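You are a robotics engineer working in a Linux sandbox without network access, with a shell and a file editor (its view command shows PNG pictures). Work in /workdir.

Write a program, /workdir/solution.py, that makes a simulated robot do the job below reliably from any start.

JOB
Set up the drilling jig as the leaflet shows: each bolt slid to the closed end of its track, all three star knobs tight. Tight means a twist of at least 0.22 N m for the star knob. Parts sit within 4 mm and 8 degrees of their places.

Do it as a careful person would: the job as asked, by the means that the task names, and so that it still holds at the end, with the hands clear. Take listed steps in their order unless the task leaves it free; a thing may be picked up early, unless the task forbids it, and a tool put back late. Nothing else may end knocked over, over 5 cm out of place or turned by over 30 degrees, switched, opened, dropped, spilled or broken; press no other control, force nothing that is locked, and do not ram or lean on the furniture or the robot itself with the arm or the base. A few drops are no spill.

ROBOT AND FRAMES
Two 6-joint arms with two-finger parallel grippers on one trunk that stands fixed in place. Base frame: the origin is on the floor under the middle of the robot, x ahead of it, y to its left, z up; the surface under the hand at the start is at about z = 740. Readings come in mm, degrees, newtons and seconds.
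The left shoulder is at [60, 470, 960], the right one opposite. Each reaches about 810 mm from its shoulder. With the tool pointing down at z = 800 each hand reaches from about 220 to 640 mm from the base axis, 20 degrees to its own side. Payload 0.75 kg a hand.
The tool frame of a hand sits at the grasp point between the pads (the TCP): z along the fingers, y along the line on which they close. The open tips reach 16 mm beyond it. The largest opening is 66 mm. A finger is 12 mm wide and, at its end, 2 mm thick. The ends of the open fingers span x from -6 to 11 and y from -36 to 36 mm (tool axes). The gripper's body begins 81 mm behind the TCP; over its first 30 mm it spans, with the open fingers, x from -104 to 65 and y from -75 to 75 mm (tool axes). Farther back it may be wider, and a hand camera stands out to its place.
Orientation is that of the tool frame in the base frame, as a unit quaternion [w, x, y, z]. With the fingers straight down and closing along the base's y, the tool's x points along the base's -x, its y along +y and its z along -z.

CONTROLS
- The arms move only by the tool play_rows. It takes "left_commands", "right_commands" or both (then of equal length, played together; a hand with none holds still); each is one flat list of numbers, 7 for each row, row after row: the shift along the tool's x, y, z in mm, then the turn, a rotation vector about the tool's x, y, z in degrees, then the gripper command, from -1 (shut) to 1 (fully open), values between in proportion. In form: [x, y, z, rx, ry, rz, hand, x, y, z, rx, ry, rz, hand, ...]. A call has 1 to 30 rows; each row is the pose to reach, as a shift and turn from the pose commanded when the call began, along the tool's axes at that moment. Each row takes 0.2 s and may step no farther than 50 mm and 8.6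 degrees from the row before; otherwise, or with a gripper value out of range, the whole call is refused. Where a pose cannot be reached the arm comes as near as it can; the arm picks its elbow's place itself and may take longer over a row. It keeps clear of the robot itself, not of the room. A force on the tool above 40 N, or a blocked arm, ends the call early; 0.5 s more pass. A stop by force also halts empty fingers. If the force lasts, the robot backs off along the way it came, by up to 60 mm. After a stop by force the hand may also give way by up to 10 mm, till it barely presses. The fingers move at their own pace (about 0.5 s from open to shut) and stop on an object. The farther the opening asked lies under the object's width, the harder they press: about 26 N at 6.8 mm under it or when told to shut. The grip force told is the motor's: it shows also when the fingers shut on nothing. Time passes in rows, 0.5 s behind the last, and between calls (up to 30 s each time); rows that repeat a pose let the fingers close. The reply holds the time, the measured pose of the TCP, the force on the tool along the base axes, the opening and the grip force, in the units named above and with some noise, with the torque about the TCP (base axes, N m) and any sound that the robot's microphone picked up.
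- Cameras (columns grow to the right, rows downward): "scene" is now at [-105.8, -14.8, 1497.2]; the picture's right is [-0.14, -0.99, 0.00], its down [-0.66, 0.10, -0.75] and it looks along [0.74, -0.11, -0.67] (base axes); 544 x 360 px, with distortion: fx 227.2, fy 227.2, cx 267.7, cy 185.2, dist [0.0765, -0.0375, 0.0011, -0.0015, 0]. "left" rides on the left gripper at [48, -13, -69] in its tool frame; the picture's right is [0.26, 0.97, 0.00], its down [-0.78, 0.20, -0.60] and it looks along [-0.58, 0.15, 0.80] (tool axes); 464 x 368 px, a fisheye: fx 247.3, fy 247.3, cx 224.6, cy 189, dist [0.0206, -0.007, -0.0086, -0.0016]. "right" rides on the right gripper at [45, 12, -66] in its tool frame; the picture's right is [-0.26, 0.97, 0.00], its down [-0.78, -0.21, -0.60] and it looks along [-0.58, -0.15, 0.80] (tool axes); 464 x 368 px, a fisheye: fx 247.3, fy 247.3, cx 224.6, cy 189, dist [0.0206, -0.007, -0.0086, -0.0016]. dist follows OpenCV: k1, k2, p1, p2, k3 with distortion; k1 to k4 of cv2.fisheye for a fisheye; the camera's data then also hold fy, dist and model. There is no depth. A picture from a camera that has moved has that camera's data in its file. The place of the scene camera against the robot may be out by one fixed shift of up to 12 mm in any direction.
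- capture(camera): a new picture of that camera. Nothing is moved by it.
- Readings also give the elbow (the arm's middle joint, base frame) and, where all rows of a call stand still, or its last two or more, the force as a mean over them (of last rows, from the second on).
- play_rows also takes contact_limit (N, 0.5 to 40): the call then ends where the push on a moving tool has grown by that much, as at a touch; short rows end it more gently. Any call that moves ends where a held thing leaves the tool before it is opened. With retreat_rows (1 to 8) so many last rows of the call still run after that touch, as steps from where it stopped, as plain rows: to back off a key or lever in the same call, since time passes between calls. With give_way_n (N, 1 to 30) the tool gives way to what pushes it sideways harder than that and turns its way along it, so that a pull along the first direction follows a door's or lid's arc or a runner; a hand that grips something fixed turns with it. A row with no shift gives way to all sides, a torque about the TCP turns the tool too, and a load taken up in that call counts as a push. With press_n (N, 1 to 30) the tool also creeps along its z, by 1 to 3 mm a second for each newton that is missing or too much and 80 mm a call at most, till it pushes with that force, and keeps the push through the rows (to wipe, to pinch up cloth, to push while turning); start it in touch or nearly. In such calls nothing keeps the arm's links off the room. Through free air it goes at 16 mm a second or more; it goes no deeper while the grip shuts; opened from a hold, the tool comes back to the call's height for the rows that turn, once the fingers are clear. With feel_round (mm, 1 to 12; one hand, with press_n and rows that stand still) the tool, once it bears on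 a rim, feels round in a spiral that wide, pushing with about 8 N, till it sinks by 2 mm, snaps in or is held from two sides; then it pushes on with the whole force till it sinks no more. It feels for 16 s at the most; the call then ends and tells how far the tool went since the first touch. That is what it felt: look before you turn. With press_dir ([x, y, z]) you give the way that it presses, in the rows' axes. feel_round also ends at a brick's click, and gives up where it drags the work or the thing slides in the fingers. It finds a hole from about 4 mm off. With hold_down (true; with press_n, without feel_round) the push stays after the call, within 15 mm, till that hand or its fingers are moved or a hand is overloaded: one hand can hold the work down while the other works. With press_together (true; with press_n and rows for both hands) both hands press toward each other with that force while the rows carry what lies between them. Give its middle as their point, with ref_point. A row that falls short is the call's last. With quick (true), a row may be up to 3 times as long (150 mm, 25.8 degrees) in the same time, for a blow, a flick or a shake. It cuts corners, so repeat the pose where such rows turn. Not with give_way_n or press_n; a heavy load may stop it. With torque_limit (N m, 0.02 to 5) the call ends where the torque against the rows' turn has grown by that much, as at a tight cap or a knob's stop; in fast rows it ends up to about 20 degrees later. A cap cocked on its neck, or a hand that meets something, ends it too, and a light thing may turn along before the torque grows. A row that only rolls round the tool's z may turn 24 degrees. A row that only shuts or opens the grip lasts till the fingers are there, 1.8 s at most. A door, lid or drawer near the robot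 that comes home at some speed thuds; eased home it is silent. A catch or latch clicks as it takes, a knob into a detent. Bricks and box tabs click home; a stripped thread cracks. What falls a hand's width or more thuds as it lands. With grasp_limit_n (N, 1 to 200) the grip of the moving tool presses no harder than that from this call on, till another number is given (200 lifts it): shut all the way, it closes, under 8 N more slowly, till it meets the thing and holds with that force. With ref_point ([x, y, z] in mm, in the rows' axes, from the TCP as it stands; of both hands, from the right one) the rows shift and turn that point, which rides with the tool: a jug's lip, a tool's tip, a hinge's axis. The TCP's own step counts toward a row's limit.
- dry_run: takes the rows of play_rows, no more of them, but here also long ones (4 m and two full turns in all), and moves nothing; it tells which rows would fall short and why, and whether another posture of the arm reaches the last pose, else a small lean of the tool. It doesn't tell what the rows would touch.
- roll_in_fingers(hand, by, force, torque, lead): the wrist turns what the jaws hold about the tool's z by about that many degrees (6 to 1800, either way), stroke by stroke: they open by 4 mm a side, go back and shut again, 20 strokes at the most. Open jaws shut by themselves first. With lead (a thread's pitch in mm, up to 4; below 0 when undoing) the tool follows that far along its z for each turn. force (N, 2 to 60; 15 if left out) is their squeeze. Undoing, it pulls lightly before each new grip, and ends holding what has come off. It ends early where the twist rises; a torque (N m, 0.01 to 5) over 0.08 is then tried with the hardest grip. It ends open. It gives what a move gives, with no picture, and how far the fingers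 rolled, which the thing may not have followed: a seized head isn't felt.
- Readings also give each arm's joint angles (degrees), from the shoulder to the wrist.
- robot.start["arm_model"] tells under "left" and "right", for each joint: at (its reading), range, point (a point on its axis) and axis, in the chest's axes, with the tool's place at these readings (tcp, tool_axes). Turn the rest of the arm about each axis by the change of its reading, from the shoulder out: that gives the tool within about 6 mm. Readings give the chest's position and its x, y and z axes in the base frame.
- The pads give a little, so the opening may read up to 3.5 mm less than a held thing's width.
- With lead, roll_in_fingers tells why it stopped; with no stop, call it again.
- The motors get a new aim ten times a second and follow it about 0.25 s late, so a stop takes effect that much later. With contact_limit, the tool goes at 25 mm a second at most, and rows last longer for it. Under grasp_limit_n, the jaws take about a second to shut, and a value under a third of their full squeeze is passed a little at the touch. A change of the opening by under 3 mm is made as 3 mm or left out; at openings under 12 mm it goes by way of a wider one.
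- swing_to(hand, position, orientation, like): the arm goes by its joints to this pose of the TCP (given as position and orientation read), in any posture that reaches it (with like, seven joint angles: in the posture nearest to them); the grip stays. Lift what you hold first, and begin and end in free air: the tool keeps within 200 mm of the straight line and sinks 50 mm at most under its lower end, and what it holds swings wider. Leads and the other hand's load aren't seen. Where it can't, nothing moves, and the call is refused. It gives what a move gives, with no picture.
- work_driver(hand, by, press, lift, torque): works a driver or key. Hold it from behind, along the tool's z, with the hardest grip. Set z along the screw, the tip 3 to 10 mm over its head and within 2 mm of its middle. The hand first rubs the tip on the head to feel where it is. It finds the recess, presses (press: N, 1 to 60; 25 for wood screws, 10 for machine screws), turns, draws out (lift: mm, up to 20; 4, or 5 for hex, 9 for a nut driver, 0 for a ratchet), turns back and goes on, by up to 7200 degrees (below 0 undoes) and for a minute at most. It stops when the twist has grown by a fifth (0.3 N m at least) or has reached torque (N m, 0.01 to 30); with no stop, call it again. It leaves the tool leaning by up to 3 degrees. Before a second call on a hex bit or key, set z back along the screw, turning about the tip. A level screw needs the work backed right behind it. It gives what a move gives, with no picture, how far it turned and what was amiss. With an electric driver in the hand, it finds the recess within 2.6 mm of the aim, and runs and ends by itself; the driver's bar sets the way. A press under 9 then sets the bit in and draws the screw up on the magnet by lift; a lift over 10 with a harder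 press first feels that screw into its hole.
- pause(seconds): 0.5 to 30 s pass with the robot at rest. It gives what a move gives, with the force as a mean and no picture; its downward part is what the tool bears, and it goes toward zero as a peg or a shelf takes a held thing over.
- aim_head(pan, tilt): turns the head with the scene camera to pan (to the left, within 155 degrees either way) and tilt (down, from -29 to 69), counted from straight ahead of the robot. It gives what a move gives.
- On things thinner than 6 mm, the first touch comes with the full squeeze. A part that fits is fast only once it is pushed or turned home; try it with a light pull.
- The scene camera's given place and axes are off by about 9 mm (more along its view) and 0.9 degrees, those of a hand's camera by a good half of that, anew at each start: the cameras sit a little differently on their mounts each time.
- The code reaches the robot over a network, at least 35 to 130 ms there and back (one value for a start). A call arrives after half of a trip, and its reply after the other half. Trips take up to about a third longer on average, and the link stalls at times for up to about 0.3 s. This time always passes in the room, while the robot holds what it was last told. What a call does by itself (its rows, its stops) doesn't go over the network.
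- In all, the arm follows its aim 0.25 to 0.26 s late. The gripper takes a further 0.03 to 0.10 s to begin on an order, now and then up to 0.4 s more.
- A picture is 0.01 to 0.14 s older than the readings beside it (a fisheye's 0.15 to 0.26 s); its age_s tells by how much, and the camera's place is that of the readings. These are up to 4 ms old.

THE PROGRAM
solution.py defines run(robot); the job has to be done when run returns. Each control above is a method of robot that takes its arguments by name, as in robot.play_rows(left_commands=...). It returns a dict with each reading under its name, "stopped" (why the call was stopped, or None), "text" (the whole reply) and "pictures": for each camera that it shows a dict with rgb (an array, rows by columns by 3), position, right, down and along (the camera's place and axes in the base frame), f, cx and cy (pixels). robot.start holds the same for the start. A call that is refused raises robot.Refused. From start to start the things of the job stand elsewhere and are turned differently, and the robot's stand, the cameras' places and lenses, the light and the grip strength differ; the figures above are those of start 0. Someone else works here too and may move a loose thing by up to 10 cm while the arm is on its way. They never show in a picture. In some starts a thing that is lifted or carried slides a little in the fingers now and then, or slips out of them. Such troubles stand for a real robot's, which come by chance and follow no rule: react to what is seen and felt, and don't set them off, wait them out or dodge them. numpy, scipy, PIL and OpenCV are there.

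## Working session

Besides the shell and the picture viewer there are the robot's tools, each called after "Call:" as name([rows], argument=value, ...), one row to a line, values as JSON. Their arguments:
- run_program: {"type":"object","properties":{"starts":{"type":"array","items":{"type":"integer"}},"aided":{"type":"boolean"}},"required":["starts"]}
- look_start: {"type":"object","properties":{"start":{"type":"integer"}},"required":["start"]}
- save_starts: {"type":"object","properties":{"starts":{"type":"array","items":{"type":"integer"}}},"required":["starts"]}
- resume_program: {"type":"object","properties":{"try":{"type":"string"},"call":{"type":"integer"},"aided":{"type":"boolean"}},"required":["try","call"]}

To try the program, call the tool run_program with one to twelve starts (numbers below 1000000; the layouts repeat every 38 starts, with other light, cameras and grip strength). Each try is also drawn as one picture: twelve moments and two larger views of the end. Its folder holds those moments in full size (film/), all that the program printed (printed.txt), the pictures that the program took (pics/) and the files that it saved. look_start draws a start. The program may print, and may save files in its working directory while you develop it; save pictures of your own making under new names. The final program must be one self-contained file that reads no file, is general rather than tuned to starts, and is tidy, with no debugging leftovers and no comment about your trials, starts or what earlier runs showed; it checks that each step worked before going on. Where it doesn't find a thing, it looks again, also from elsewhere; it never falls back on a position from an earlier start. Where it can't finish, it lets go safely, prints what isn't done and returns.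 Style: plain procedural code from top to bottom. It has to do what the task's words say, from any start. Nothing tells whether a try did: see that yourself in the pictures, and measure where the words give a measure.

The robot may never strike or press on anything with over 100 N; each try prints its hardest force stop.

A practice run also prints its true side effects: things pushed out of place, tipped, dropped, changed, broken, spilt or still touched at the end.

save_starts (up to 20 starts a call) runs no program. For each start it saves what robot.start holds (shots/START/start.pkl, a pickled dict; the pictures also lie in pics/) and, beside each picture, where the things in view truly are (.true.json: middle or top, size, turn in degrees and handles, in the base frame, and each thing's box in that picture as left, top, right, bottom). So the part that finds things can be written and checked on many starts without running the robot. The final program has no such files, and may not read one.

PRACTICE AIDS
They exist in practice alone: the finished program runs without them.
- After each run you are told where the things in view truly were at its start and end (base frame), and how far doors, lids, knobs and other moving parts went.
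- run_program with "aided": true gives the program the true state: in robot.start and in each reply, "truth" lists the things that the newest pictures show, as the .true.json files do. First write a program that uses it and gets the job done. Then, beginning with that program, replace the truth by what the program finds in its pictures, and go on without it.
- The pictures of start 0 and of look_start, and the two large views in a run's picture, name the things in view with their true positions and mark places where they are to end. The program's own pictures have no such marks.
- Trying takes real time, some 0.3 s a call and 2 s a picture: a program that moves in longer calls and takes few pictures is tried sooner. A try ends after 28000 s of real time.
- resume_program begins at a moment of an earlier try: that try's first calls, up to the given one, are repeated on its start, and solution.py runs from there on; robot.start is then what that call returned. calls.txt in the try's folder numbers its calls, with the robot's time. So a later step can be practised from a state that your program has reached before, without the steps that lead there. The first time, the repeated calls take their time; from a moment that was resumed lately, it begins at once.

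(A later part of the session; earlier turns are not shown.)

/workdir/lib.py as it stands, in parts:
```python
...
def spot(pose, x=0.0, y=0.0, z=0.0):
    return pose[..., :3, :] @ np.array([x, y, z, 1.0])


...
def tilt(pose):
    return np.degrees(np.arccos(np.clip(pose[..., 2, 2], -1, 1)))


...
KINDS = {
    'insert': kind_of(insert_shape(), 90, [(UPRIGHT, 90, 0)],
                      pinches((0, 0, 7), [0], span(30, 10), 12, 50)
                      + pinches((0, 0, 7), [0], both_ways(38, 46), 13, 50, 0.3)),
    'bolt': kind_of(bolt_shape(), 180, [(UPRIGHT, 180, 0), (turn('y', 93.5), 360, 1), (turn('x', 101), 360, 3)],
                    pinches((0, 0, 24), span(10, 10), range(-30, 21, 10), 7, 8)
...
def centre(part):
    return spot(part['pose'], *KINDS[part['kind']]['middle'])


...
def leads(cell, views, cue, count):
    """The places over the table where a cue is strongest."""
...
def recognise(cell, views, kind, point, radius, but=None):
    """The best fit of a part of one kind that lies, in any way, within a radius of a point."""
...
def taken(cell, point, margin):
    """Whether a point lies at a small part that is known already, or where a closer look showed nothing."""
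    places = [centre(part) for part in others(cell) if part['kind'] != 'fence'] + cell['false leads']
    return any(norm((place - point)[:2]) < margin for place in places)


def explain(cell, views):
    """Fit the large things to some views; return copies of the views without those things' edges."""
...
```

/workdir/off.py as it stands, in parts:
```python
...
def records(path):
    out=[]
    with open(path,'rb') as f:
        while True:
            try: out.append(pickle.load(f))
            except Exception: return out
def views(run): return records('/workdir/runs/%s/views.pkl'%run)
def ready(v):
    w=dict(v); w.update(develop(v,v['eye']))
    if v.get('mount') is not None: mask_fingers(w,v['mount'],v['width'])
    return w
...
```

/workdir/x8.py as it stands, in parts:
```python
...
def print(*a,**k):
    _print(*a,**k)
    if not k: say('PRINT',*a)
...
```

```bash
cd /workdir; cat src/g_plan.py src/i_base.py; cat > t58.py <<'E'
from off import *
for run in ('041_start77','041_start80','040_start55'):
    F=records(f'runs/{run}/fits.pkl'); V={v['n']:v['truth'] for v in views(run)}; base=None
    for n,k,T in F:
        if k=='base': base=T
        if k=='bolt' and base is not None and tilt(T)>60:
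            R=inv(base)@T; c=spot(R,*KINDS['bolt']['middle'])
            d=min([norm(np.array(t['centre'])-spot(T,*KINDS['bolt']['middle'])) for t in V[n] or [] if t['name']=='track bolt']+[999])
            if abs(c[0])<160 and abs(c[1])<110: print(run,n,c,'axis',R[:3,2],'true off %.0f'%d)
E
python t58.py
```

```text
# ---------------------------------------------------------------- planning

REGRASP, HOPELESS = 4.0, 40.0
FEET_UNDER_FENCE = lattice([-135, 135], [85], [0])


def terrain(heights):
    """A height map widened to suit the fine, coarser and coarsest points of the gripper's outline."""
    return np.array([widen(heights, radius) for radius in (3, 8, 24)])


def clearance(land, poses, points, coarseness):
    """How high the lowest of some points that ride with each pose stays over the land."""
    world = apply(poses, points)
    index = cells(world)
    return (world[..., 2] - land[coarseness.astype(int), index[..., 0], index[..., 1]]).min(-1)


def spread_for(width):
    """How far to open the fingers around a part."""
    return np.minimum(width + 20, FULL_WIDTH)


def tool_costs(arm, tools, openings, land=None):
    """How awkward some tool poses are, in reach, in lean and in room for the gripper."""
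    lean = 180 - tilt(tools)
    cost, upright = np.full(lean.shape, np.inf), (lean < 56) & (np.abs(tools[..., 2, 1]) < 0.4)
    cost[upright] = strain(arm, tools[upright])
    cost += (lean / 45) ** 2 + 8 * tools[..., 2, 1] ** 2
    if land is not None:
        good = np.isfinite(cost)
        openings = np.minimum(np.broadcast_to(openings, cost.shape)[good], FULL_WIDTH)
        room = clearance(land, tools[good], gripper_points(openings), GRIPPER[:, 4])
        cost[good] += np.where(room < -16, np.inf, np.maximum(-room - 1, 0) + 2 * np.maximum(-room - 8, 0))
    return cost


def grip_costs(arm, kind, poses, land=None, play=20.0):
    """The cost of each grip (last axis) on each twin (last but one) of a part at some poses."""
    kind = KINDS[kind]
    tools = poses[..., None, None, :, :] @ kind['twins'][:, None] @ kind['grips']
    return tool_costs(arm, tools, kind['widths'] + play, land) + kind['costs']


def poor_view(tools, side):
    """The cost of a hand's camera standing elsewhere than on one side of the tool; a longer vector counts more."""
    return norm(side) - unit(tools[..., :2, 0]) @ side[:2]


def fitting_costs(arm, step, base, land=None):
    """The cost of each grip on each twin for fitting a part to the base at one pose or at many."""
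    kind = KINDS[step['kind']]
    cost = grip_costs(arm, step['kind'], base[..., None, :, :] @ step['way'], land, 8.0).max(-3)
    cost += ((180 - tilt(kind['grips'])) / (12 if step['kind'] == 'bolt' else 35)) ** 2
    cost += poor_view(step['seat'] @ kind['twins'][:, None] @ kind['grips'], step['camera'])
    return cost + np.where(kind['costs'] > 0, np.inf, 0)


def pushing_costs(arm, step, base, length, land=None):
    """The cost of each way to push a bolt the last length of its track, with the base at one pose or at many."""
    tools = np.array([step['seat'] @ shift(y=-y) for y in np.linspace(length, 0, 2 if land is None else 5)])[:, None] @ PUSHES
    cost = tool_costs(arm, base[..., None, None, :, :] @ tools, PUSH_OPENING, land).max(-2)
    return cost + poor_view(tools[-1], 0.5 * unit(spot(step['seat'])[:2] * np.abs(step['seat'][:2, 0]))) + 2 * PUSHES[:, 0, 1] ** 2


def staging_spots(cell, part):
    """Some level, open places on which a part can be set down: for each arm, and where both come near."""
    heights = height_map(cell, others(cell, part))
    points = lattice(np.arange(cell['edge'] + 45, 600, 10), span(500, 10), [0])
    points[:, 2] = height_at(heights, points)
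    level = height_at(widen(heights, 32) + widen(-heights, 28), points) < 0.2
    level &= (points[:, 2] < TABLE + BASE_TOP + 1) & (points[:, 2] != TABLE + BASE_TOP - POCKET_DEPTH)
    points = points[level]
    clutter = sum(np.minimum(height_at(widen(heights, radius), points) - points[:, 2], 40) for radius in (50, 90))
    left, right = (norm((points - shoulder(side))[:, :2], axis=1) for side in SIDES)
    away = norm(points - centre(part), axis=1) + norm(points - spot(cell['base']), axis=1)
    spots = []
    for cost in (np.abs(left - 440) + 0.4 * away, np.abs(right - 440) + 0.4 * away,
                 np.maximum(left + 40, right) * 3, np.maximum(left, right + 40) * 3):
        cost = cost + 1.5 * clutter
        for _ in range(2 * bool(len(points))):
            spots.append(points[cost.argmin()])
            cost[norm(points - spots[-1], axis=1) < 45] = np.inf
    return np.unique(np.reshape(spots, (-1, 3)), axis=0)


def plan(cell, step, part):
    """The first move on the cheapest way to get a part into a hand that can fit it.

    The move names the arm, the twin and grip to take, and where to set the part down; None there means to fit it.
    """
    kind, arms = part['kind'], [cell[side] for side in SIDES]
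    land = terrain(height_map(cell, others(cell, part)))
    taking = np.array([grip_costs(arm, kind, part['pose'], land) for arm in arms])
    taking += 2 * np.bincount(part.get('missed', []), minlength=taking.shape[2])
    fitting = np.array([fitting_costs(arm, step, cell['base'], land).min(0) for arm in arms])
    onward, stages = fitting, []
    if kind != 'fence' and (taking.min(1) + fitting).min() > REGRASP:
        ways, extra = resting(kind, 20)
        stages = np.concatenate([shift(*point) @ ways for point in staging_spots(cell, part)] + [ways[:0]])
        holding = np.array([grip_costs(arm, kind, stages, land).min(1) for arm in arms])
        for _ in range(3):
            left_to_do = REGRASP + np.resize(extra, len(stages)) + (holding + onward[:, None]).min((0, 2))
            laying = holding + left_to_do[:, None]
            onward = np.minimum(fitting, laying.min(1, initial=np.inf))
    total = taking + onward[:, None]
    a, twin, grip = np.unravel_index(total.argmin(), total.shape)
    stage = None if fitting[a, grip] <= onward[a, grip] else stages[laying[a, :, grip].argmin()]
    return {'cost': total.min(), 'part': part, 'arm': arms[a], 'twin': twin, 'grip': grip, 'stage': stage}


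def at_one_go(steps):
    """The next step and the knobs that follow it: the base should stay put while the fence or the stop lies loose."""
    count = 1
    while count < len(steps) and steps[count]['kind'] == 'knob':
        count += 1
    return steps[:count]


def work_cost(cell, steps, bases):
    """How awkward the steps are with the base at some poses, counting parts that need handing over.

    The next steps count most, as the base can be moved again later. It must not come near to tipping over the table's edge.
    """
    total = np.maximum(cell['edge'] + 72 - bases[..., 0, 3], 0) / 3
    total += np.maximum(cell['edge'] - apply(bases, FEET_UNDER_FENCE)[..., 0].min(-1), 0) / 15
    for k, step in enumerate(steps):
        costs = []
        for side in SIDES:
            cost = fitting_costs(cell[side], step, bases).min(-2)
            if step['kind'] == 'fence':
                cost += sum(grip_costs(cell[side], 'fence', part['pose'])[0] for part in others(cell) if part['kind'] == 'fence')
            elif (side == 'left') != (step['kind'] in ('bolt', 'knob')):
                cost += 1.5
            costs.append(cost.min(-1))
        cost = np.minimum(*costs)
        if step['kind'] == 'bolt':
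            cost += np.minimum(*(pushing_costs(cell[side], step, bases, step['length']).min(-1) for side in SIDES))
            cost += np.clip((cell['edge'] + 40 - spot(bases @ step['way'][1])[..., 0]) / 20, 0, 2)
        total += np.minimum(cost, HOPELESS) if k < len(at_one_go(steps)) else (0.3 + 0.7 * 0.6 ** k) * np.minimum(cost, 12)
    return total


def crowding(heights, bases):
    """For the base at some poses: whether it would touch something, nearly touch it, or have a track's mouth blocked."""
    area, mouths = lattice(span(150, 12.5), span(100, 12.5), [0]), lattice([-TRACK_X, TRACK_X], [-115, -130], [0])
    return [height_at(widen(heights, margin), apply(bases, points)).max(-1) > TABLE + limit
            for points, margin, limit in ((area, 2, 1), (area, 12, 1), (mouths, 25, 12))]


def better_place(cell, steps):
    """The nearby pose of the base that suits the steps best, its cost, and the cost of leaving the base alone."""
    here = np.array([*cell['base'][:2, 3], heading(cell['base'])])
    places = lattice(np.arange(cell['edge'] + 72, max(here[0], 480) + 1, 15), here[1] + span(120, 20), here[2] + span(60, 10))
    bases, halfway = (np.array([flat(*place) for place in column]) for column in (places, (places + here) / 2))
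    loose = [part for part in cell['parts'] if part['state'] == 'loose' and not on_base(cell, part)]
    boards, heights = height_map(cell, [part for part in loose if part['kind'] == 'fence'], False), height_map(cell, loose, False)
    roomy, (_, shoves, blocked_mouth) = ~crowding(boards, bases)[1], crowding(heights, bases)
    effort = norm((places - here)[:, :2], axis=1) / 100 + np.abs(places - here)[:, 2] / 15
    effort += 4 * crowding(heights, halfway)[0] + 8 * shoves + np.maximum(cell['edge'] + 115 - places[:, 0], 0) / 25
    mouth_cost = 6 * (fitted(cell, 'fence') is None and steps[0]['kind'] != 'fence')
    effort += mouth_cost * blocked_mouth
    chosen = np.nonzero(roomy)[0]
    cost = np.concatenate([work_cost(cell, steps, bases[part]) for part in np.array_split(chosen, 1 + len(chosen) // 100)])
    staying = work_cost(cell, steps, cell['base']) + mouth_cost * crowding(heights, cell['base'])[2]
    if not len(chosen):
        return cell['base'], staying, staying
    best = (cost + effort[chosen]).argmin()
    return bases[chosen[best]], cost[best] + effort[chosen[best]], staying


# ---------------------------------------------------------------- drawing the base within reach

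def handles(cell):
    """Where the base can be pinched: beside a track with a finger in its slot, or in front of the empty pocket."""
    found = [grip for s in (-1, 1) for y in span(60, 20) - 15
             for grip in pinches((s * 129, y, BASE_TOP - 4), (90, 270), span(40, 10), 13, 55.5, 0.6)]
    if not any(part['state'] == 'fitted' for part in cell['parts']):
        found += pinches((POCKET[0], -84, BASE_TOP - 4), (0, 180), span(30, 10), 12, 52)
    return tuple(map(np.array, zip(*found)))


def drag_base(cell, target):
    """Slide the base toward a pose, by the handle at which it has least tendency to swing.

    A side that hangs over the table's edge catches on it, so that side is raised to go back.
    """
    grips, openings, extra = handles(cell)
    way = np.array([cell['base']] + between(cell['base'], target, 2))
    x, y, *_, spin = gap(cell['base'], target)
    levers, gyration = spot(grips)[:, :2], 95.0
    swing = gyration ** 2 * np.radians(spin) - (levers[:, 0] * y - levers[:, 1] * x)
    tools, land = way[:, None] @ grips, terrain(height_map(cell, others(cell), False))
    extra = extra + (swing / 5000) ** 2 + ((180 - tilt(tools[0])) / 35) ** 2
    extra += np.maximum(4 - clearance(land, tools, gripper_points(openings), GRIPPER[:, 4]).min(0), 0)
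    overhang = cell['edge'] - apply(way[::len(way) - 1], BASE['bodies'][0])[..., 0].min(1)
    raised = overhang[0] > max(overhang[1] + 3, 10)
    extra += raised * (tools[0, :, 0, 3] - tools[0, :, 0, 3].min()) / 25
    costs = np.array([strain(cell[side], tools).max(0) + extra for side in SIDES])
    a, k = np.unravel_index(costs.argmin(), costs.shape)
    if costs[a, k] > HOPELESS:
        if np.hypot(x, y) + abs(spin) < 20:
            raise Trouble('the base cannot be drawn nearer')
        return drag_base(cell, way[1])
    arm = cell[list(SIDES)[a]]
    arm['opening'] = openings[k]
    go(cell, arm, reachable(arm, tools[0, k] @ shift(z=-45)), rest=2)
    base = see_base(cell, snap(arm))
    if norm(gap(way[0], base)) > 15:
        return
    goal = base @ grips[k]
    poise(arm, shift(z=9) @ goal, (0, 0, 14))
    trim(arm, goal, (0, 0, 14), 1)
    ease(arm, -(offset(tool(arm), goal, (0, 0, 14))[2] + 2) * UP, rest=2)
    set_fingers(arm, 0)
    if arm['width'] > openings[k] - 25:
        count = 2 + int((np.hypot(x, y) + 3 * abs(spin)) / 7)
        path = [shift(z=11 if raised else -2) @ pose for pose in [base] * 4 + between(base, target, count)]
        drive(arm, joints_for(arm, np.array(path) @ grips[k]), False, rest=2)
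        lag = offset(tool(arm), path[-1] @ grips[k], (0, 0, 14))
        say(' lag', lag)
        ease(arm, np.r_[np.clip(-lag[:2], -20, 20), -13 * raised], 7, rest=2)
        move_base(cell, tool(arm) @ inv(grips[k]))
    let_go(arm, openings[k])
    see_base(cell, look_at(cell, spot(cell['base'], z=BASE_TOP), 200, arm)[1])
    swept = inv(np.array(between(base, cell['base'], 6)))
    for part in others(cell):
        beyond = np.abs(apply(swept @ part['pose'], KINDS[part['kind']]['corners'])[..., :2]) - [150, 100]
        if part['state'] == 'loose' and not on_base(cell, part) and beyond.max(-1).min() < -3:
            lose(cell, part)
    take_stock(cell)


def arrange_base(cell, steps):
    """Slide the base until the steps that remain, and above all the next one, are comfortably within reach."""
    loose_part_on = bool(steps[0].get('clamps')) and steps[0]['part'] is None
    for attempt in range(6):
        if steps[0]['kind'] != 'insert' and work_cost(cell, at_one_go(steps), cell['base']) < 1.5 + 1.5 * len(at_one_go(steps)):
            break
        target, moving, staying = better_place(cell, steps)
        if staying < moving + 1 + attempt + 1.5 * cell['vain drags'] + 5 * loose_part_on:
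            break
        try:
            drag_base(cell, target)
        except Trouble:
            cell['vain drags'] += 1
            raise


041_start77 566 [104.8 -64.2  35.2] axis [-0.  -1.  -0.2] true off 134
041_start77 568 [100.8 -57.6  34.4] axis [ 0.  -1.  -0.2] true off 127
041_start77 576 [102.8 -51.4  33.7] axis [ 0.1 -1.  -0.2] true off 121
041_start77 586 [102.2 -52.8  35. ] axis [ 0.  -1.  -0.2] true off 123
041_start77 596 [103.6 -54.1  35.9] axis [ 0.  -1.  -0.2] true off 124
041_start77 618 [-98.8 -83.8  29.7] axis [-0.   1.  -0.1] true off 152
041_start77 625 [-98.6 -83.2  30.4] axis [-0.   1.  -0.1] true off 152
041_start77 633 [-98.4 -85.5  31.4] axis [-0.   1.  -0.1] true off 154
041_start77 644 [-107.4  -95.2   29.7] axis [-1.   0.  -0.1] true off 164
041_start77 646 [-110.5  -81.3   28.5] axis [ 0.   1.  -0.1] true off 150
041_start77 648 [-105.8  -81.    28.8] axis [ 0.   1.  -0.1] true off 150
041_start77 672 [-88.5 -96.3  31. ] axis [ 1.  -0.3 -0.1] true off 165
041_start77 674 [-83.6 -92.   29.8] axis [-0.1  1.  -0.1] true off 161
041_start77 678 [-96.8 -91.8  31.9] axis [-0.1  1.  -0.2] true off 160
041_start77 680 [-96.8 -91.8  31.9] axis [-0.1  1.  -0.2] true off 160
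041_start77 682 [-100.3  -79.1   32.8] axis [ 0.1  1.  -0.2] true off 148
041_start77 690 [-98.1 -78.7  33.5] axis [-0.   1.  -0.2] true off 147
041_start77 698 [-99.9 -72.   34.1] axis [ 0.   1.  -0.2] true off 140
041_start77 706 [-98.6 -86.1  31.3] axis [-0.   1.  -0.1] true off 155
041_start77 708 [-97.7 -85.7  31.6] axis [-0.   1.  -0.1] true off 154
041_start77 727 [-17.3 -95.9  32.3] axis [-1.   0.  -0.2] true off 184
041_start77 734 [-18.7 -96.3  30.8] axis [-1.   0.1 -0.2] true off 183
041_start77 741 [-19.9 -95.2  30.9] axis [-1.   0.  -0.2] true off 182
041_start77 748 [-21.3 -96.5  30.3] axis [-1.   0.1 -0.2] true off 183
041_start80 628 [ 97.1 -83.5  35.8] axis [-0.   1.  -0.1] true off 59
041_start80 630 [ 93.4 -87.2  32.9] axis [0. 1. 0.] true off 63
041_start80 633 [ 99.3 -75.5  34.1] axis [ 0.  -1.  -0.2] true off 50
041_start80 636 [ 94.  -85.8  33.3] axis [ 0.   1.  -0.1] true off 62
041_start80 638 [ 93.3 -88.1  34.2] axis [ 0.   1.  -0.1] true off 64
041_start80 648 [ 93.3 -88.1  34.2] axis [ 0.   1.  -0.1] true off 64
041_start80 650 [ 95.2 -88.7  34.1] axis [ 0.   1.  -0.1] true off 64
041_start80 659 [ 94.1 -86.4  35.6] axis [ 0.   1.  -0.1] true off 62
041_start80 666 [ 94.1 -86.4  35.6] axis [ 0.   1.  -0.1] true off 62
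041_start80 668 [ 94.4 -92.1  32.2] axis [ 0.   1.  -0.1] true off 68
041_start80 692 [111.5 -26.3  32.2] axis [-0.3  0.9 -0.1] true off 5
040_start55 599 [132.8  -0.2  31.3] axis [-1.   0.  -0.1] true off 51
040_start55 613 [-99.6 -80.4  29.7] axis [ 0.   1.  -0.1] true off 144
040_start55 615 [-99.8 -81.   29.9] axis [-0.   1.  -0.1] true off 144
040_start55 623 [-99.6 -79.3  31.2] axis [-0.   1.  -0.1] true off 143
040_start55 630 [-99.4 -81.9  32.2] axis [-0.   1.  -0.1] true off 145
040_start55 637 [-99.3 -81.7  32.2] axis [-0.  1.  0.] true off 145
040_start55 645 [-99.4 -80.3  32.3] axis [-0.   1.  -0.1] true off 144
040_start55 652 [-99.3 -82.3  33. ] axis [-0.   1.  -0.1] true off 146
040_start55 659 [-99.  -82.2  32.7] axis [-0.  1.  0.] true off 145
040_start55 668 [-99.4 -80.1  32.9] axis [-0.   1.  -0.1] true off 143
040_start55 677 [-99.3 -82.6  33.3] axis [-0.   1.  -0.1] true off 146
040_start55 684 [-99.2 -82.1  33.2] axis [-0.  1.  0.] true off 145
040_start55 691 [-99.1 -80.3  33. ] axis [-0.   1.  -0.1] true off 144
040_start55 703 [-99.4 -82.6  33.8] axis [-0.   1.  -0.1] true off 146
040_start55 711 [-99.3 -82.   33.4] axis [-0.  1.  0.] true off 145
040_start55 718 [-99.5 -79.9  33.7] axis [-0.   1.  -0.1] true off 143
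040_start55 725 [-99.6 -82.7  34. ] axis [-0.   1.  -0.1] true off 146
040_start55 732 [-99.4 -81.9  33.9] axis [-0.  1.  0.] true off 145
040_start55 739 [-99.4 -80.   33.6] axis [-0.   1.  -0.1] true off 143
040_start55 746 [-99.3 -82.8  33.8] axis [-0.   1.  -0.1] true off 146
040_start55 753 [-99.6 -82.   33.6] axis [-0.  1.  0.] true off 145
040_start55 760 [-99.5 -80.   33.5] axis [-0.   1.  -0.1] true off 143
040_start55 769 [-99.5 -82.4  34.3] axis [-0.   1.  -0.1] true off 146
040_start55 776 [-99.3 -82.   34. ] axis [-0.  1.  0.] true off 145
040_start55 784 [-99.6 -80.   34. ] axis [-0.   1.  -0.1] true off 143
040_start55 796 [-99.6 -82.6  34.4] axis [-0.   1.  -0.1] true off 146
040_start55 803 [-99.5 -82.   34.2] axis [-0.  1.  0.] true off 145
040_start55 810 [-99.7 -80.   33.5] axis [ 0.   1.  -0.1] true off 143
040_start55 817 [-99.6 -82.6  33.9] axis [-0.   1.  -0.1] true off 146
040_start55 824 [-99.9 -81.7  33.8] axis [0.  1.  0.1] true off 145
040_start55 832 [-100.1  -75.7   32.4] axis [-0.   1.  -0.2] true off 139
040_start55 834 [-99.8 -83.3  30.7] axis [-0.   1.  -0.1] true off 147
040_start55 836 [-99.7 -77.7  33. ] axis [-0.   1.  -0.2] true off 141
040_start55 838 [-99.8 -83.4  30.7] axis [-0.   1.  -0.1] true off 147
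040_start55 840 [-100.   -77.8   33.2] axis [-0.   1.  -0.2] true off 141
040_start55 842 [-99.9 -83.8  30.8] axis [-0.   1.  -0.1] true off 147
040_start55 844 [-99.9 -77.8  33.1] axis [-0.   1.  -0.2] true off 141
040_start55 850 [-100.5  -82.3   32.4] axis [ 0.   1.  -0.2] true off 146
040_start55 857 [-99.5 -79.   32.7] axis [-0.   1.  -0.2] true off 143
040_start55 864 [-99.8 -82.9  30.7] axis [-0.   1.  -0.1] true off 147
040_start55 866 [-99.8 -75.1  32.5] axis [-0.  -1.  -0.2] true off 139
040_start55 868 [-99.6 -79.4  32. ] axis [-0.   1.  -0.2] true off 143
040_start55 870 [-99.8 -81.9  32.7] axis [-0.   1.  -0.2] true off 146
040_start55 877 [-99.7 -79.2  32.5] axis [-0.   1.  -0.2] true off 143
040_start55 884 [-100.   -82.8   30.4] axis [-0.   1.  -0.1] true off 147
040_start55 886 [-99.9 -77.5  32.8] axis [-0.   1.  -0.2] true off 141
040_start55 888 [-100.1  -86.1   30. ] axis [-0.  1.  0.] true off 150
040_start55 890 [-99.8 -84.6  30.7] axis [-0.   1.  -0.1] true off 148
040_start55 899 [-99.2 -84.9  31.4] axis [-0.   1.  -0.1] true off 149
040_start55 910 [-99.6 -83.   32.1] axis [-0.   1.  -0.1] true off 147
040_start55 920 [-99.7 -77.9  32.3] axis [-0.   1.  -0.2] true off 142
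040_start55 922 [-99.6 -82.9  30.6] axis [-0.   1.  -0.1] true off 147
040_start55 924 [-99.6 -77.4  32.2] axis [-0.   1.  -0.2] true off 141
040_start55 926 [-99.7 -83.2  30.6] axis [-0.   1.  -0.1] true off 147
040_start55 928 [-99.7 -77.7  32.4] axis [-0.   1.  -0.2] true off 141
040_start55 930 [-99.9 -83.4  30.5] axis [ 0.   1.  -0.1] true off 147
040_start55 932 [-99.6 -77.8  32.1] axis [-0.   1.  -0.2] true off 142
040_start55 934 [-99.9 -81.8  31.9] axis [ 0.   1.  -0.2] true off 146
040_start55 941 [-99.8 -79.1  32.5] axis [-0.   1.  -0.2] true off 143
040_start55 948 [-99.9 -81.9  32.8] axis [ 0.   1.  -0.2] true off 146
040_start55 956 [-99.7 -79.2  33. ] axis [-0.   1.  -0.2] true off 143
040_start55 970 [-100.1  -82.7   30.6] axis [-0.   1.  -0.1] true off 146
040_start55 972 [-99.9 -73.6  32.8] axis [-0.  -1.  -0.2] true off 137
040_start55 974 [-99.8 -79.7  31.7] axis [-0.   1.  -0.2] true off 143
040_start55 976 [-99.9 -83.8  30.7] axis [-0.   1.  -0.1] true off 147
040_start55 978 [-99.8 -77.7  33.3] axis [-0.   1.  -0.2] true off 141
040_start55 980 [-99.8 -82.9  30.5] axis [-0.   1.  -0.1] true off 147
040_start55 982 [-99.8 -72.3  32.7] axis [-0.  -1.  -0.2] true off 136
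040_start55 984 [-99.8 -79.4  31.4] axis [-0.   1.  -0.2] true off 143
040_start55 986 [-99.6 -83.9  30.8] axis [-0.   1.  -0.1] true off 148
040_start55 988 [-99.8 -77.5  33.3] axis [-0.   1.  -0.2] true off 141
040_start55 990 [-100.   -83.2   30.7] axis [-0.   1.  -0.1] true off 147
040_start55 992 [-99.8 -83.2  31.3] axis [-0.   1.  -0.1] true off 147
040_start55 1003 [-100.   -85.1   32.7] axis [-0.   1.  -0.1] true off 149
040_start55 1010 [-99.7 -81.7  33.1] axis [-0.   1.  -0.1] true off 145
040_start55 1018 [-99.7 -83.1  34.1] axis [-0.   1.  -0.1] true off 147
040_start55 1025 [-99.4 -83.   34.5] axis [-0.   1.  -0.1] true off 146
040_start55 1032 [-99.3 -81.5  34.3] axis [-0.  1.  0.] true off 145
040_start55 1039 [-99.7 -76.8  34.4] axis [-0.  1.  0.] true off 140
040_start55 1046 [-100.   -74.2   32.6] axis [-0.   1.  -0.2] true off 138
040_start55 1048 [-99.9 -82.9  30.8] axis [-0.   1.  -0.1] true off 146
040_start55 1050 [-99.9 -77.7  32.6] axis [-0.   1.  -0.2] true off 141
040_start55 1052 [-99.9 -83.2  30.8] axis [-0.   1.  -0.1] true off 147
040_start55 1054 [-99.8 -77.7  33. ] axis [-0.   1.  -0.2] true off 141
040_start55 1056 [-99.8 -83.7  30.9] axis [ 0.   1.  -0.1] true off 147
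040_start55 1062 [-100.   -82.2   33.2] axis [-0.   1.  -0.2] true off 146
040_start55 1064 [-99.9 -86.5  30.6] axis [-0.  1.  0.] true off 150
040_start55 1066 [-99.6 -80.1  30.3] axis [-0.   1.  -0.1] true off 144
040_start55 1073 [-100.2  -81.1   31.4] axis [ 0.   1.  -0.1] true off 145
040_start55 1080 [-100.2  -81.5   31.1] axis [-0.  1.  0.] true off 145
040_start55 1087 [-100.2  -79.8   32. ] axis [-0.   1.  -0.1] true off 143
040_start55 1094 [-99.6 -81.9  32.9] axis [-0.   1.  -0.1] true off 145
040_start55 1102 [-99.8 -81.6  32.9] axis [-0.  1.  0.] true off 145
040_start55 1110 [-100.   -77.3   33.2] axis [-0.  1.  0.] true off 141
040_start55 1117 [-99.8 -77.   33.5] axis [0. 1. 0.] true off 140
040_start55 1124 [-99.9 -74.5  33. ] axis [-0.   1.  -0.2] true off 138
040_start55 1126 [-100.  -83.   31.] axis [-0.   1.  -0.1] true off 147
040_start55 1132 [-99.9 -77.9  32.3] axis [-0.   1.  -0.2] true off 141
040_start55 1134 [-100.2  -82.    32.2] axis [ 0.   1.  -0.2] true off 145
040_start55 1143 [-100.1  -79.3   32.4] axis [-0.   1.  -0.2] true off 143
040_start55 1152 [-100.4  -82.2   32.4] axis [ 0.   1.  -0.2] true off 146
040_start55 1163 [-99.8 -79.5  32.8] axis [-0.   1.  -0.2] true off 143
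040_start55 1171 [-100.1  -83.    33. ] axis [ 0.   1.  -0.2] true off 146
040_start55 1178 [-99.6 -79.3  33.1] axis [-0.   1.  -0.2] true off 143
040_start55 1187 [-100.4  -82.3   32.9] axis [ 0.   1.  -0.2] true off 146
040_start55 1194 [-100.   -79.4   31.9] axis [-0.   1.  -0.2] true off 143
040_start55 1201 [-100.   -83.9   30.7] axis [ 0.   1.  -0.1] true off 147
040_start55 1203 [-99.5 -78.   32.8] axis [-0.   1.  -0.2] true off 141
040_start55 1205 [-99.7 -85.4  33.1] axis [-0.   1.  -0.2] true off 149
040_start55 1217 [-100.1  -80.4   29.7] axis [-0.   1.  -0.1] true off 144
040_start55 1219 [-100.   -78.7   31. ] axis [-0.   1.  -0.1] true off 142
040_start55 1226 [-100.4  -82.    32. ] axis [ 0.   1.  -0.1] true off 146
040_start55 1235 [-99.7 -81.8  32. ] axis [-0.  1.  0.] true off 145
040_start55 1245 [-99.9 -74.9  32.7] axis [-0.   1.  -0.2] true off 138
040_start55 1247 [-99.6 -79.   32.6] axis [-0.   1.  -0.2] true off 142
040_start55 1254 [-99.9 -83.   30.6] axis [ 0.   1.  -0.1] true off 147
040_start55 1256 [-99.6 -77.5  32.9] axis [-0.   1.  -0.2] true off 141
040_start55 1258 [-100.2  -82.    32.6] axis [ 0.   1.  -0.2] true off 146
040_start55 1266 [-99.6 -79.1  32.8] axis [-0.   1.  -0.2] true off 143
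040_start55 1274 [-99.8 -83.2  30.5] axis [ 0.   1.  -0.1] true off 147
040_start55 1276 [-99.7 -77.8  32.5] axis [-0.   1.  -0.2] true off 141
040_start55 1282 [-100.   -82.8   32.1] axis [ 0.   1.  -0.2] true off 146
040_start55 1289 [-99.5 -79.5  32.4] axis [-0.   1.  -0.2] true off 143
040_start55 1296 [-99.8 -83.2  30.6] axis [-0.   1.  -0.1] true off 147
040_start55 1298 [-99.6 -83.7  31.7] axis [-0.   1.  -0.1] true off 147
040_start55 1305 [-99.3 -85.4  32.4] axis [-0.   1.  -0.1] true off 149
040_start55 1312 [-99.4 -82.7  32.6] axis [-0.   1.  -0.1] true off 146
040_start55 1320 [-99.5 -77.9  32.6] axis [-0.   1.  -0.2] true off 141
040_start55 1322 [-99.6 -74.6  33.1] axis [-0.   1.  -0.2] true off 138
040_start55 1329 [-99.6 -83.2  30.5] axis [-0.   1.  -0.1] true off 147
040_start55 1331 [-99.4 -79.7  30.8] axis [-0.   1.  -0.1] true off 143
040_start55 1339 [-99.5 -82.   31.9] axis [-0.   1.  -0.1] true off 145
040_start55 1347 [-99.1 -81.6  31.6] axis [-0.  1.  0.] true off 145
040_start55 1358 [-100.1  -77.5   31.9] axis [-0.  1.  0.] true off 141
040_start55 1366 [-99.9 -74.5  32.6] axis [-0.   1.  -0.2] true off 138
040_start55 1368 [-100.1  -83.4   30.7] axis [-0.   1.  -0.1] true off 147
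040_start55 1370 [-99.7 -77.8  32.6] axis [-0.   1.  -0.2] true off 141
040_start55 1372 [-99.8 -82.8  30.6] axis [-0.   1.  -0.1] true off 146
040_start55 1374 [-99.6 -78.1  32.5] axis [-0.   1.  -0.2] true off 142
040_start55 1376 [-100.1  -82.3   32.1] axis [ 0.   1.  -0.2] true off 146
040_start55 1384 [-99.6 -79.4  32.2] axis [-0.   1.  -0.2] true off 143
040_start55 1391 [-99.7 -83.9  30.5] axis [-0.   1.  -0.1] true off 147
040_start55 1393 [-99.5 -77.7  32.8] axis [-0.   1.  -0.2] true off 141
040_start55 1395 [-99.6 -74.4  33.6] axis [-0.   1.  -0.2] true off 138
040_start55 1402 [-99.6 -73.8  33.7] axis [-0.   1.  -0.2] true off 137
040_start55 1413 [-99.5 -82.8  30.4] axis [-0.   1.  -0.1] true off 147
040_start55 1415 [-99.6 -77.7  32.9] axis [-0.   1.  -0.2] true off 141
040_start55 1417 [-99.8 -83.9  30.6] axis [-0.   1.  -0.1] true off 148
040_start55 1419 [-99.6 -77.5  32.9] axis [-0.   1.  -0.2] true off 141
040_start55 1421 [-99.5 -83.1  30.7] axis [-0.   1.  -0.1] true off 147
040_start55 1423 [-99.4 -77.5  32.4] axis [-0.   1.  -0.2] true off 141
040_start55 1425 [-99.6 -84.   30.7] axis [-0.   1.  -0.1] true off 148
040_start55 1427 [-99.6 -77.8  32.7] axis [-0.   1.  -0.2] true off 141
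040_start55 1429 [-100.4  -82.7   32.4] axis [ 0.   1.  -0.2] true off 146
040_start55 1436 [-99.4 -79.4  32.7] axis [-0.   1.  -0.2] true off 143
040_start55 1444 [-99.5 -83.   30.7] axis [-0.   1.  -0.1] true off 147
040_start55 1446 [-99.6 -77.8  32.5] axis [-0.   1.  -0.2] true off 141
040_start55 1452 [-100.2  -85.7   30.6] axis [-0.   1.  -0.1] true off 149
040_start55 1454 [-99.5 -77.9  32.3] axis [-0.   1.  -0.2] true off 142
040_start55 1456 [-99.9 -83.4  30.5] axis [ 0.   1.  -0.1] true off 147
040_start55 1458 [-99.7 -77.8  32.7] axis [-0.   1.  -0.2] true off 141
040_start55 1460 [-99.8 -83.3  30.7] axis [-0.   1.  -0.1] true off 147
040_start55 1462 [-99.8 -77.5  32.9] axis [-0.   1.  -0.2] true off 141
040_start55 1464 [-100.   -84.1   30.8] axis [-0.   1.  -0.1] true off 148
040_start55 1466 [-99.7 -75.8  32.6] axis [-0.  -1.  -0.2] true off 139
040_start55 1468 [-99.8 -79.7  31.8] axis [-0.   1.  -0.2] true off 143
040_start55 1470 [-100.1  -82.1   31.9] axis [ 0.   1.  -0.2] true off 146
040_start55 1477 [-99.9 -79.5  32.1] axis [-0.   1.  -0.2] true off 143
040_start55 1485 [-99.9 -83.4  30.6] axis [ 0.   1.  -0.1] true off 147
```

```bash
cd /workdir; cat > t59.py <<'E'
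from off import *
import os
def load(run,n):
    ks=sorted(int(f[3:-4]) for f in os.listdir('runs/'+run) if f.startswith('ck_')); k=max(x for x in ks if x<=n)
    return pickle.load(open(f'runs/{run}/ck_{k}.pkl','rb'))[1]
for run,a,b in (('041_start77',218,225),('041_start77',609,616),('041_start77',661,669),('041_start77',718,725),('041_start77',759,767),('041_start77',777,785),('041_start80',234,241),('041_start80',682,690)):
    cell=load(run,b); V=[ready(v) for v in views(run) if a<=v['n']<=b and v['side']!='scene']
    last=cell['parts'].pop()
    tr=[t for v in V for t in v['truth'] if t['name']=='track bolt' and t['tilt']>60]
    print(run,[v['n'] for v in V],'found then',last['kind'],centre(last),round(last['match'],2),'true',tr[0]['centre'] if tr else None)
    plain=explain(cell,V); corners=leads(cell,plain,corner_strength,12)
    for p in corners:
        if taken(cell,p,26): continue
        r=[recognise(cell,vs,'bolt',p,22) for vs in (V,plain)]
        if max(x['match'] for x in r)>0.2: print('   ',p,*['| %s %.2f'%(centre(x),x['match']) for x in r], 'REAL' if tr and min(norm(centre(x)-tr[0]['centre']) for x in r)<12 else '')
E
python t59.py
```

```text
041_start77 [219, 221, 223, 225] found then bolt [321.8  10.1 769.8] 0.38 true [321.0, 10.0, 771.0]
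    [339. 150. 760.] | [330.8 157.2 773.8] 0.24 | [334.2 161.  773.7] 0.11 
    [324.  30. 760.] | [321.8  10.1 769.8] 0.38 | [321.7  10.2 770. ] 0.21 REAL
    [ 349. -130.  760.] | [ 362.7 -120.9  754.1] 0.41 | [ 362.2 -121.1  754. ] 0.11 
    [349. 180. 760.] | [363.7 204.2 770.9] 0.28 | [360.6 199.  770.5] 0.05 
    [ 514. -265.  760.] | [ 503.1 -281.6  753.3] 0.22 | [ 505.7 -277.5  754.5] 0.11 
    [329. 120. 760.] | [324.2 137.8 773.8] 0.23 | [324.9 137.8 773.6] 0.08 
041_start77 [610, 612, 614, 616] found then bolt [367.4 204.6 770.3] 0.41 true [498.0, -26.0, 745.0]
    [339. 150. 760.] | [334.4 161.7 773.1] 0.23 | [335.3 162.6 773.3] 0.07 
    [354. 185. 760.] | [367.4 204.6 770.3] 0.41 | [365.  210.5 770.8] 0.05 
    [324. 125. 760.] | [326.3 147.3 773.8] 0.27 | [301.7 111.2 760. ] 0.11 
041_start77 [663, 665, 667, 669] found then bolt [344.7 189.1 769.8] 0.23 true [498.0, -26.0, 745.0]
    [349. 180. 760.] | [344.7 189.1 769.8] 0.23 | [339.  189.5 747.5] 0.06 
041_start77 [719, 721, 723, 725] found then bolt [321.2 137.4 773.1] 0.32 true [498.0, -26.0, 745.0]
    [339. 150. 760.] | [321.2 137.4 773.1] 0.32 | [321.4 137.5 773.4] 0.08 
    [354. 180. 760.] | [344.3 188.3 770.8] 0.31 | [342.1 184.  773.5] 0.05 
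    [324. 125. 760.] | [326.4 148.9 772.6] 0.23 | [301.  117.6 760.1] 0.07 
041_start77 [760, 763, 765, 767] found then bolt [506.8 -93.  747.9] 0.23 true [498.0, -26.0, 745.0]
    [489. -75. 760.] | [506.8 -93.  747.9] 0.23 | [506.8 -93.  747.9] 0.21 
041_start77 [779, 781, 783, 785] found then bolt [497.2 -24.5 744.8] 0.6 true [498.0, -26.0, 745.0]
    [489. -40. 760.] | [497.2 -24.5 744.8] 0.60 | [497.2 -24.5 744.8] 0.60 REAL
    [424. -10. 760.] | [422.  -24.3 804.4] 0.25 | [422.1 -24.2 804.3] 0.23 
    [494. -10. 760.] | [497.2 -24.5 744.8] 0.60 | [497.2 -24.5 744.8] 0.60 REAL
041_start80 [235, 237, 239, 241] found then bolt [ 365.3 -110.7  768.9] 0.46 true [369.0, -115.0, 771.0]
    [369. -90. 760.] | [ 365.3 -110.7  768.9] 0.46 | [ 365.2 -111.   770.2] 0.22 REAL
    [ 404. -435.  760.] | [ 395.1 -444.5  747.5] 0.25 | [ 395.1 -444.5  747.5] 0.25 
    [ 389. -225.  760.] | [ 407.6 -227.7  786.9] 0.42 | [ 401.5 -222.7  789.4] 0.08 
    [ 599. -345.  760.] | [ 606.3 -358.5  788. ] 0.20 | [ 606.4 -358.8  788. ] 0.10 
041_start80 [684, 686, 688, 690] found then bolt [ 409.3 -116.3  770.9] 0.57 true [413.0, -121.0, 771.0]
    [ 409. -125.  760.] | [ 409.3 -116.3  770.9] 0.57 | [ 409.5 -116.4  770.7] 0.15 REAL
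    [ 464. -135.  760.] | [ 451.8 -130.6  802.7] 0.21 | [ 452.2 -137.6  803.1] 0.00 
    [429. -85. 760.] | [442.2 -92.3 805.3] 0.22 | [443.  -91.  805.7] 0.00 
```

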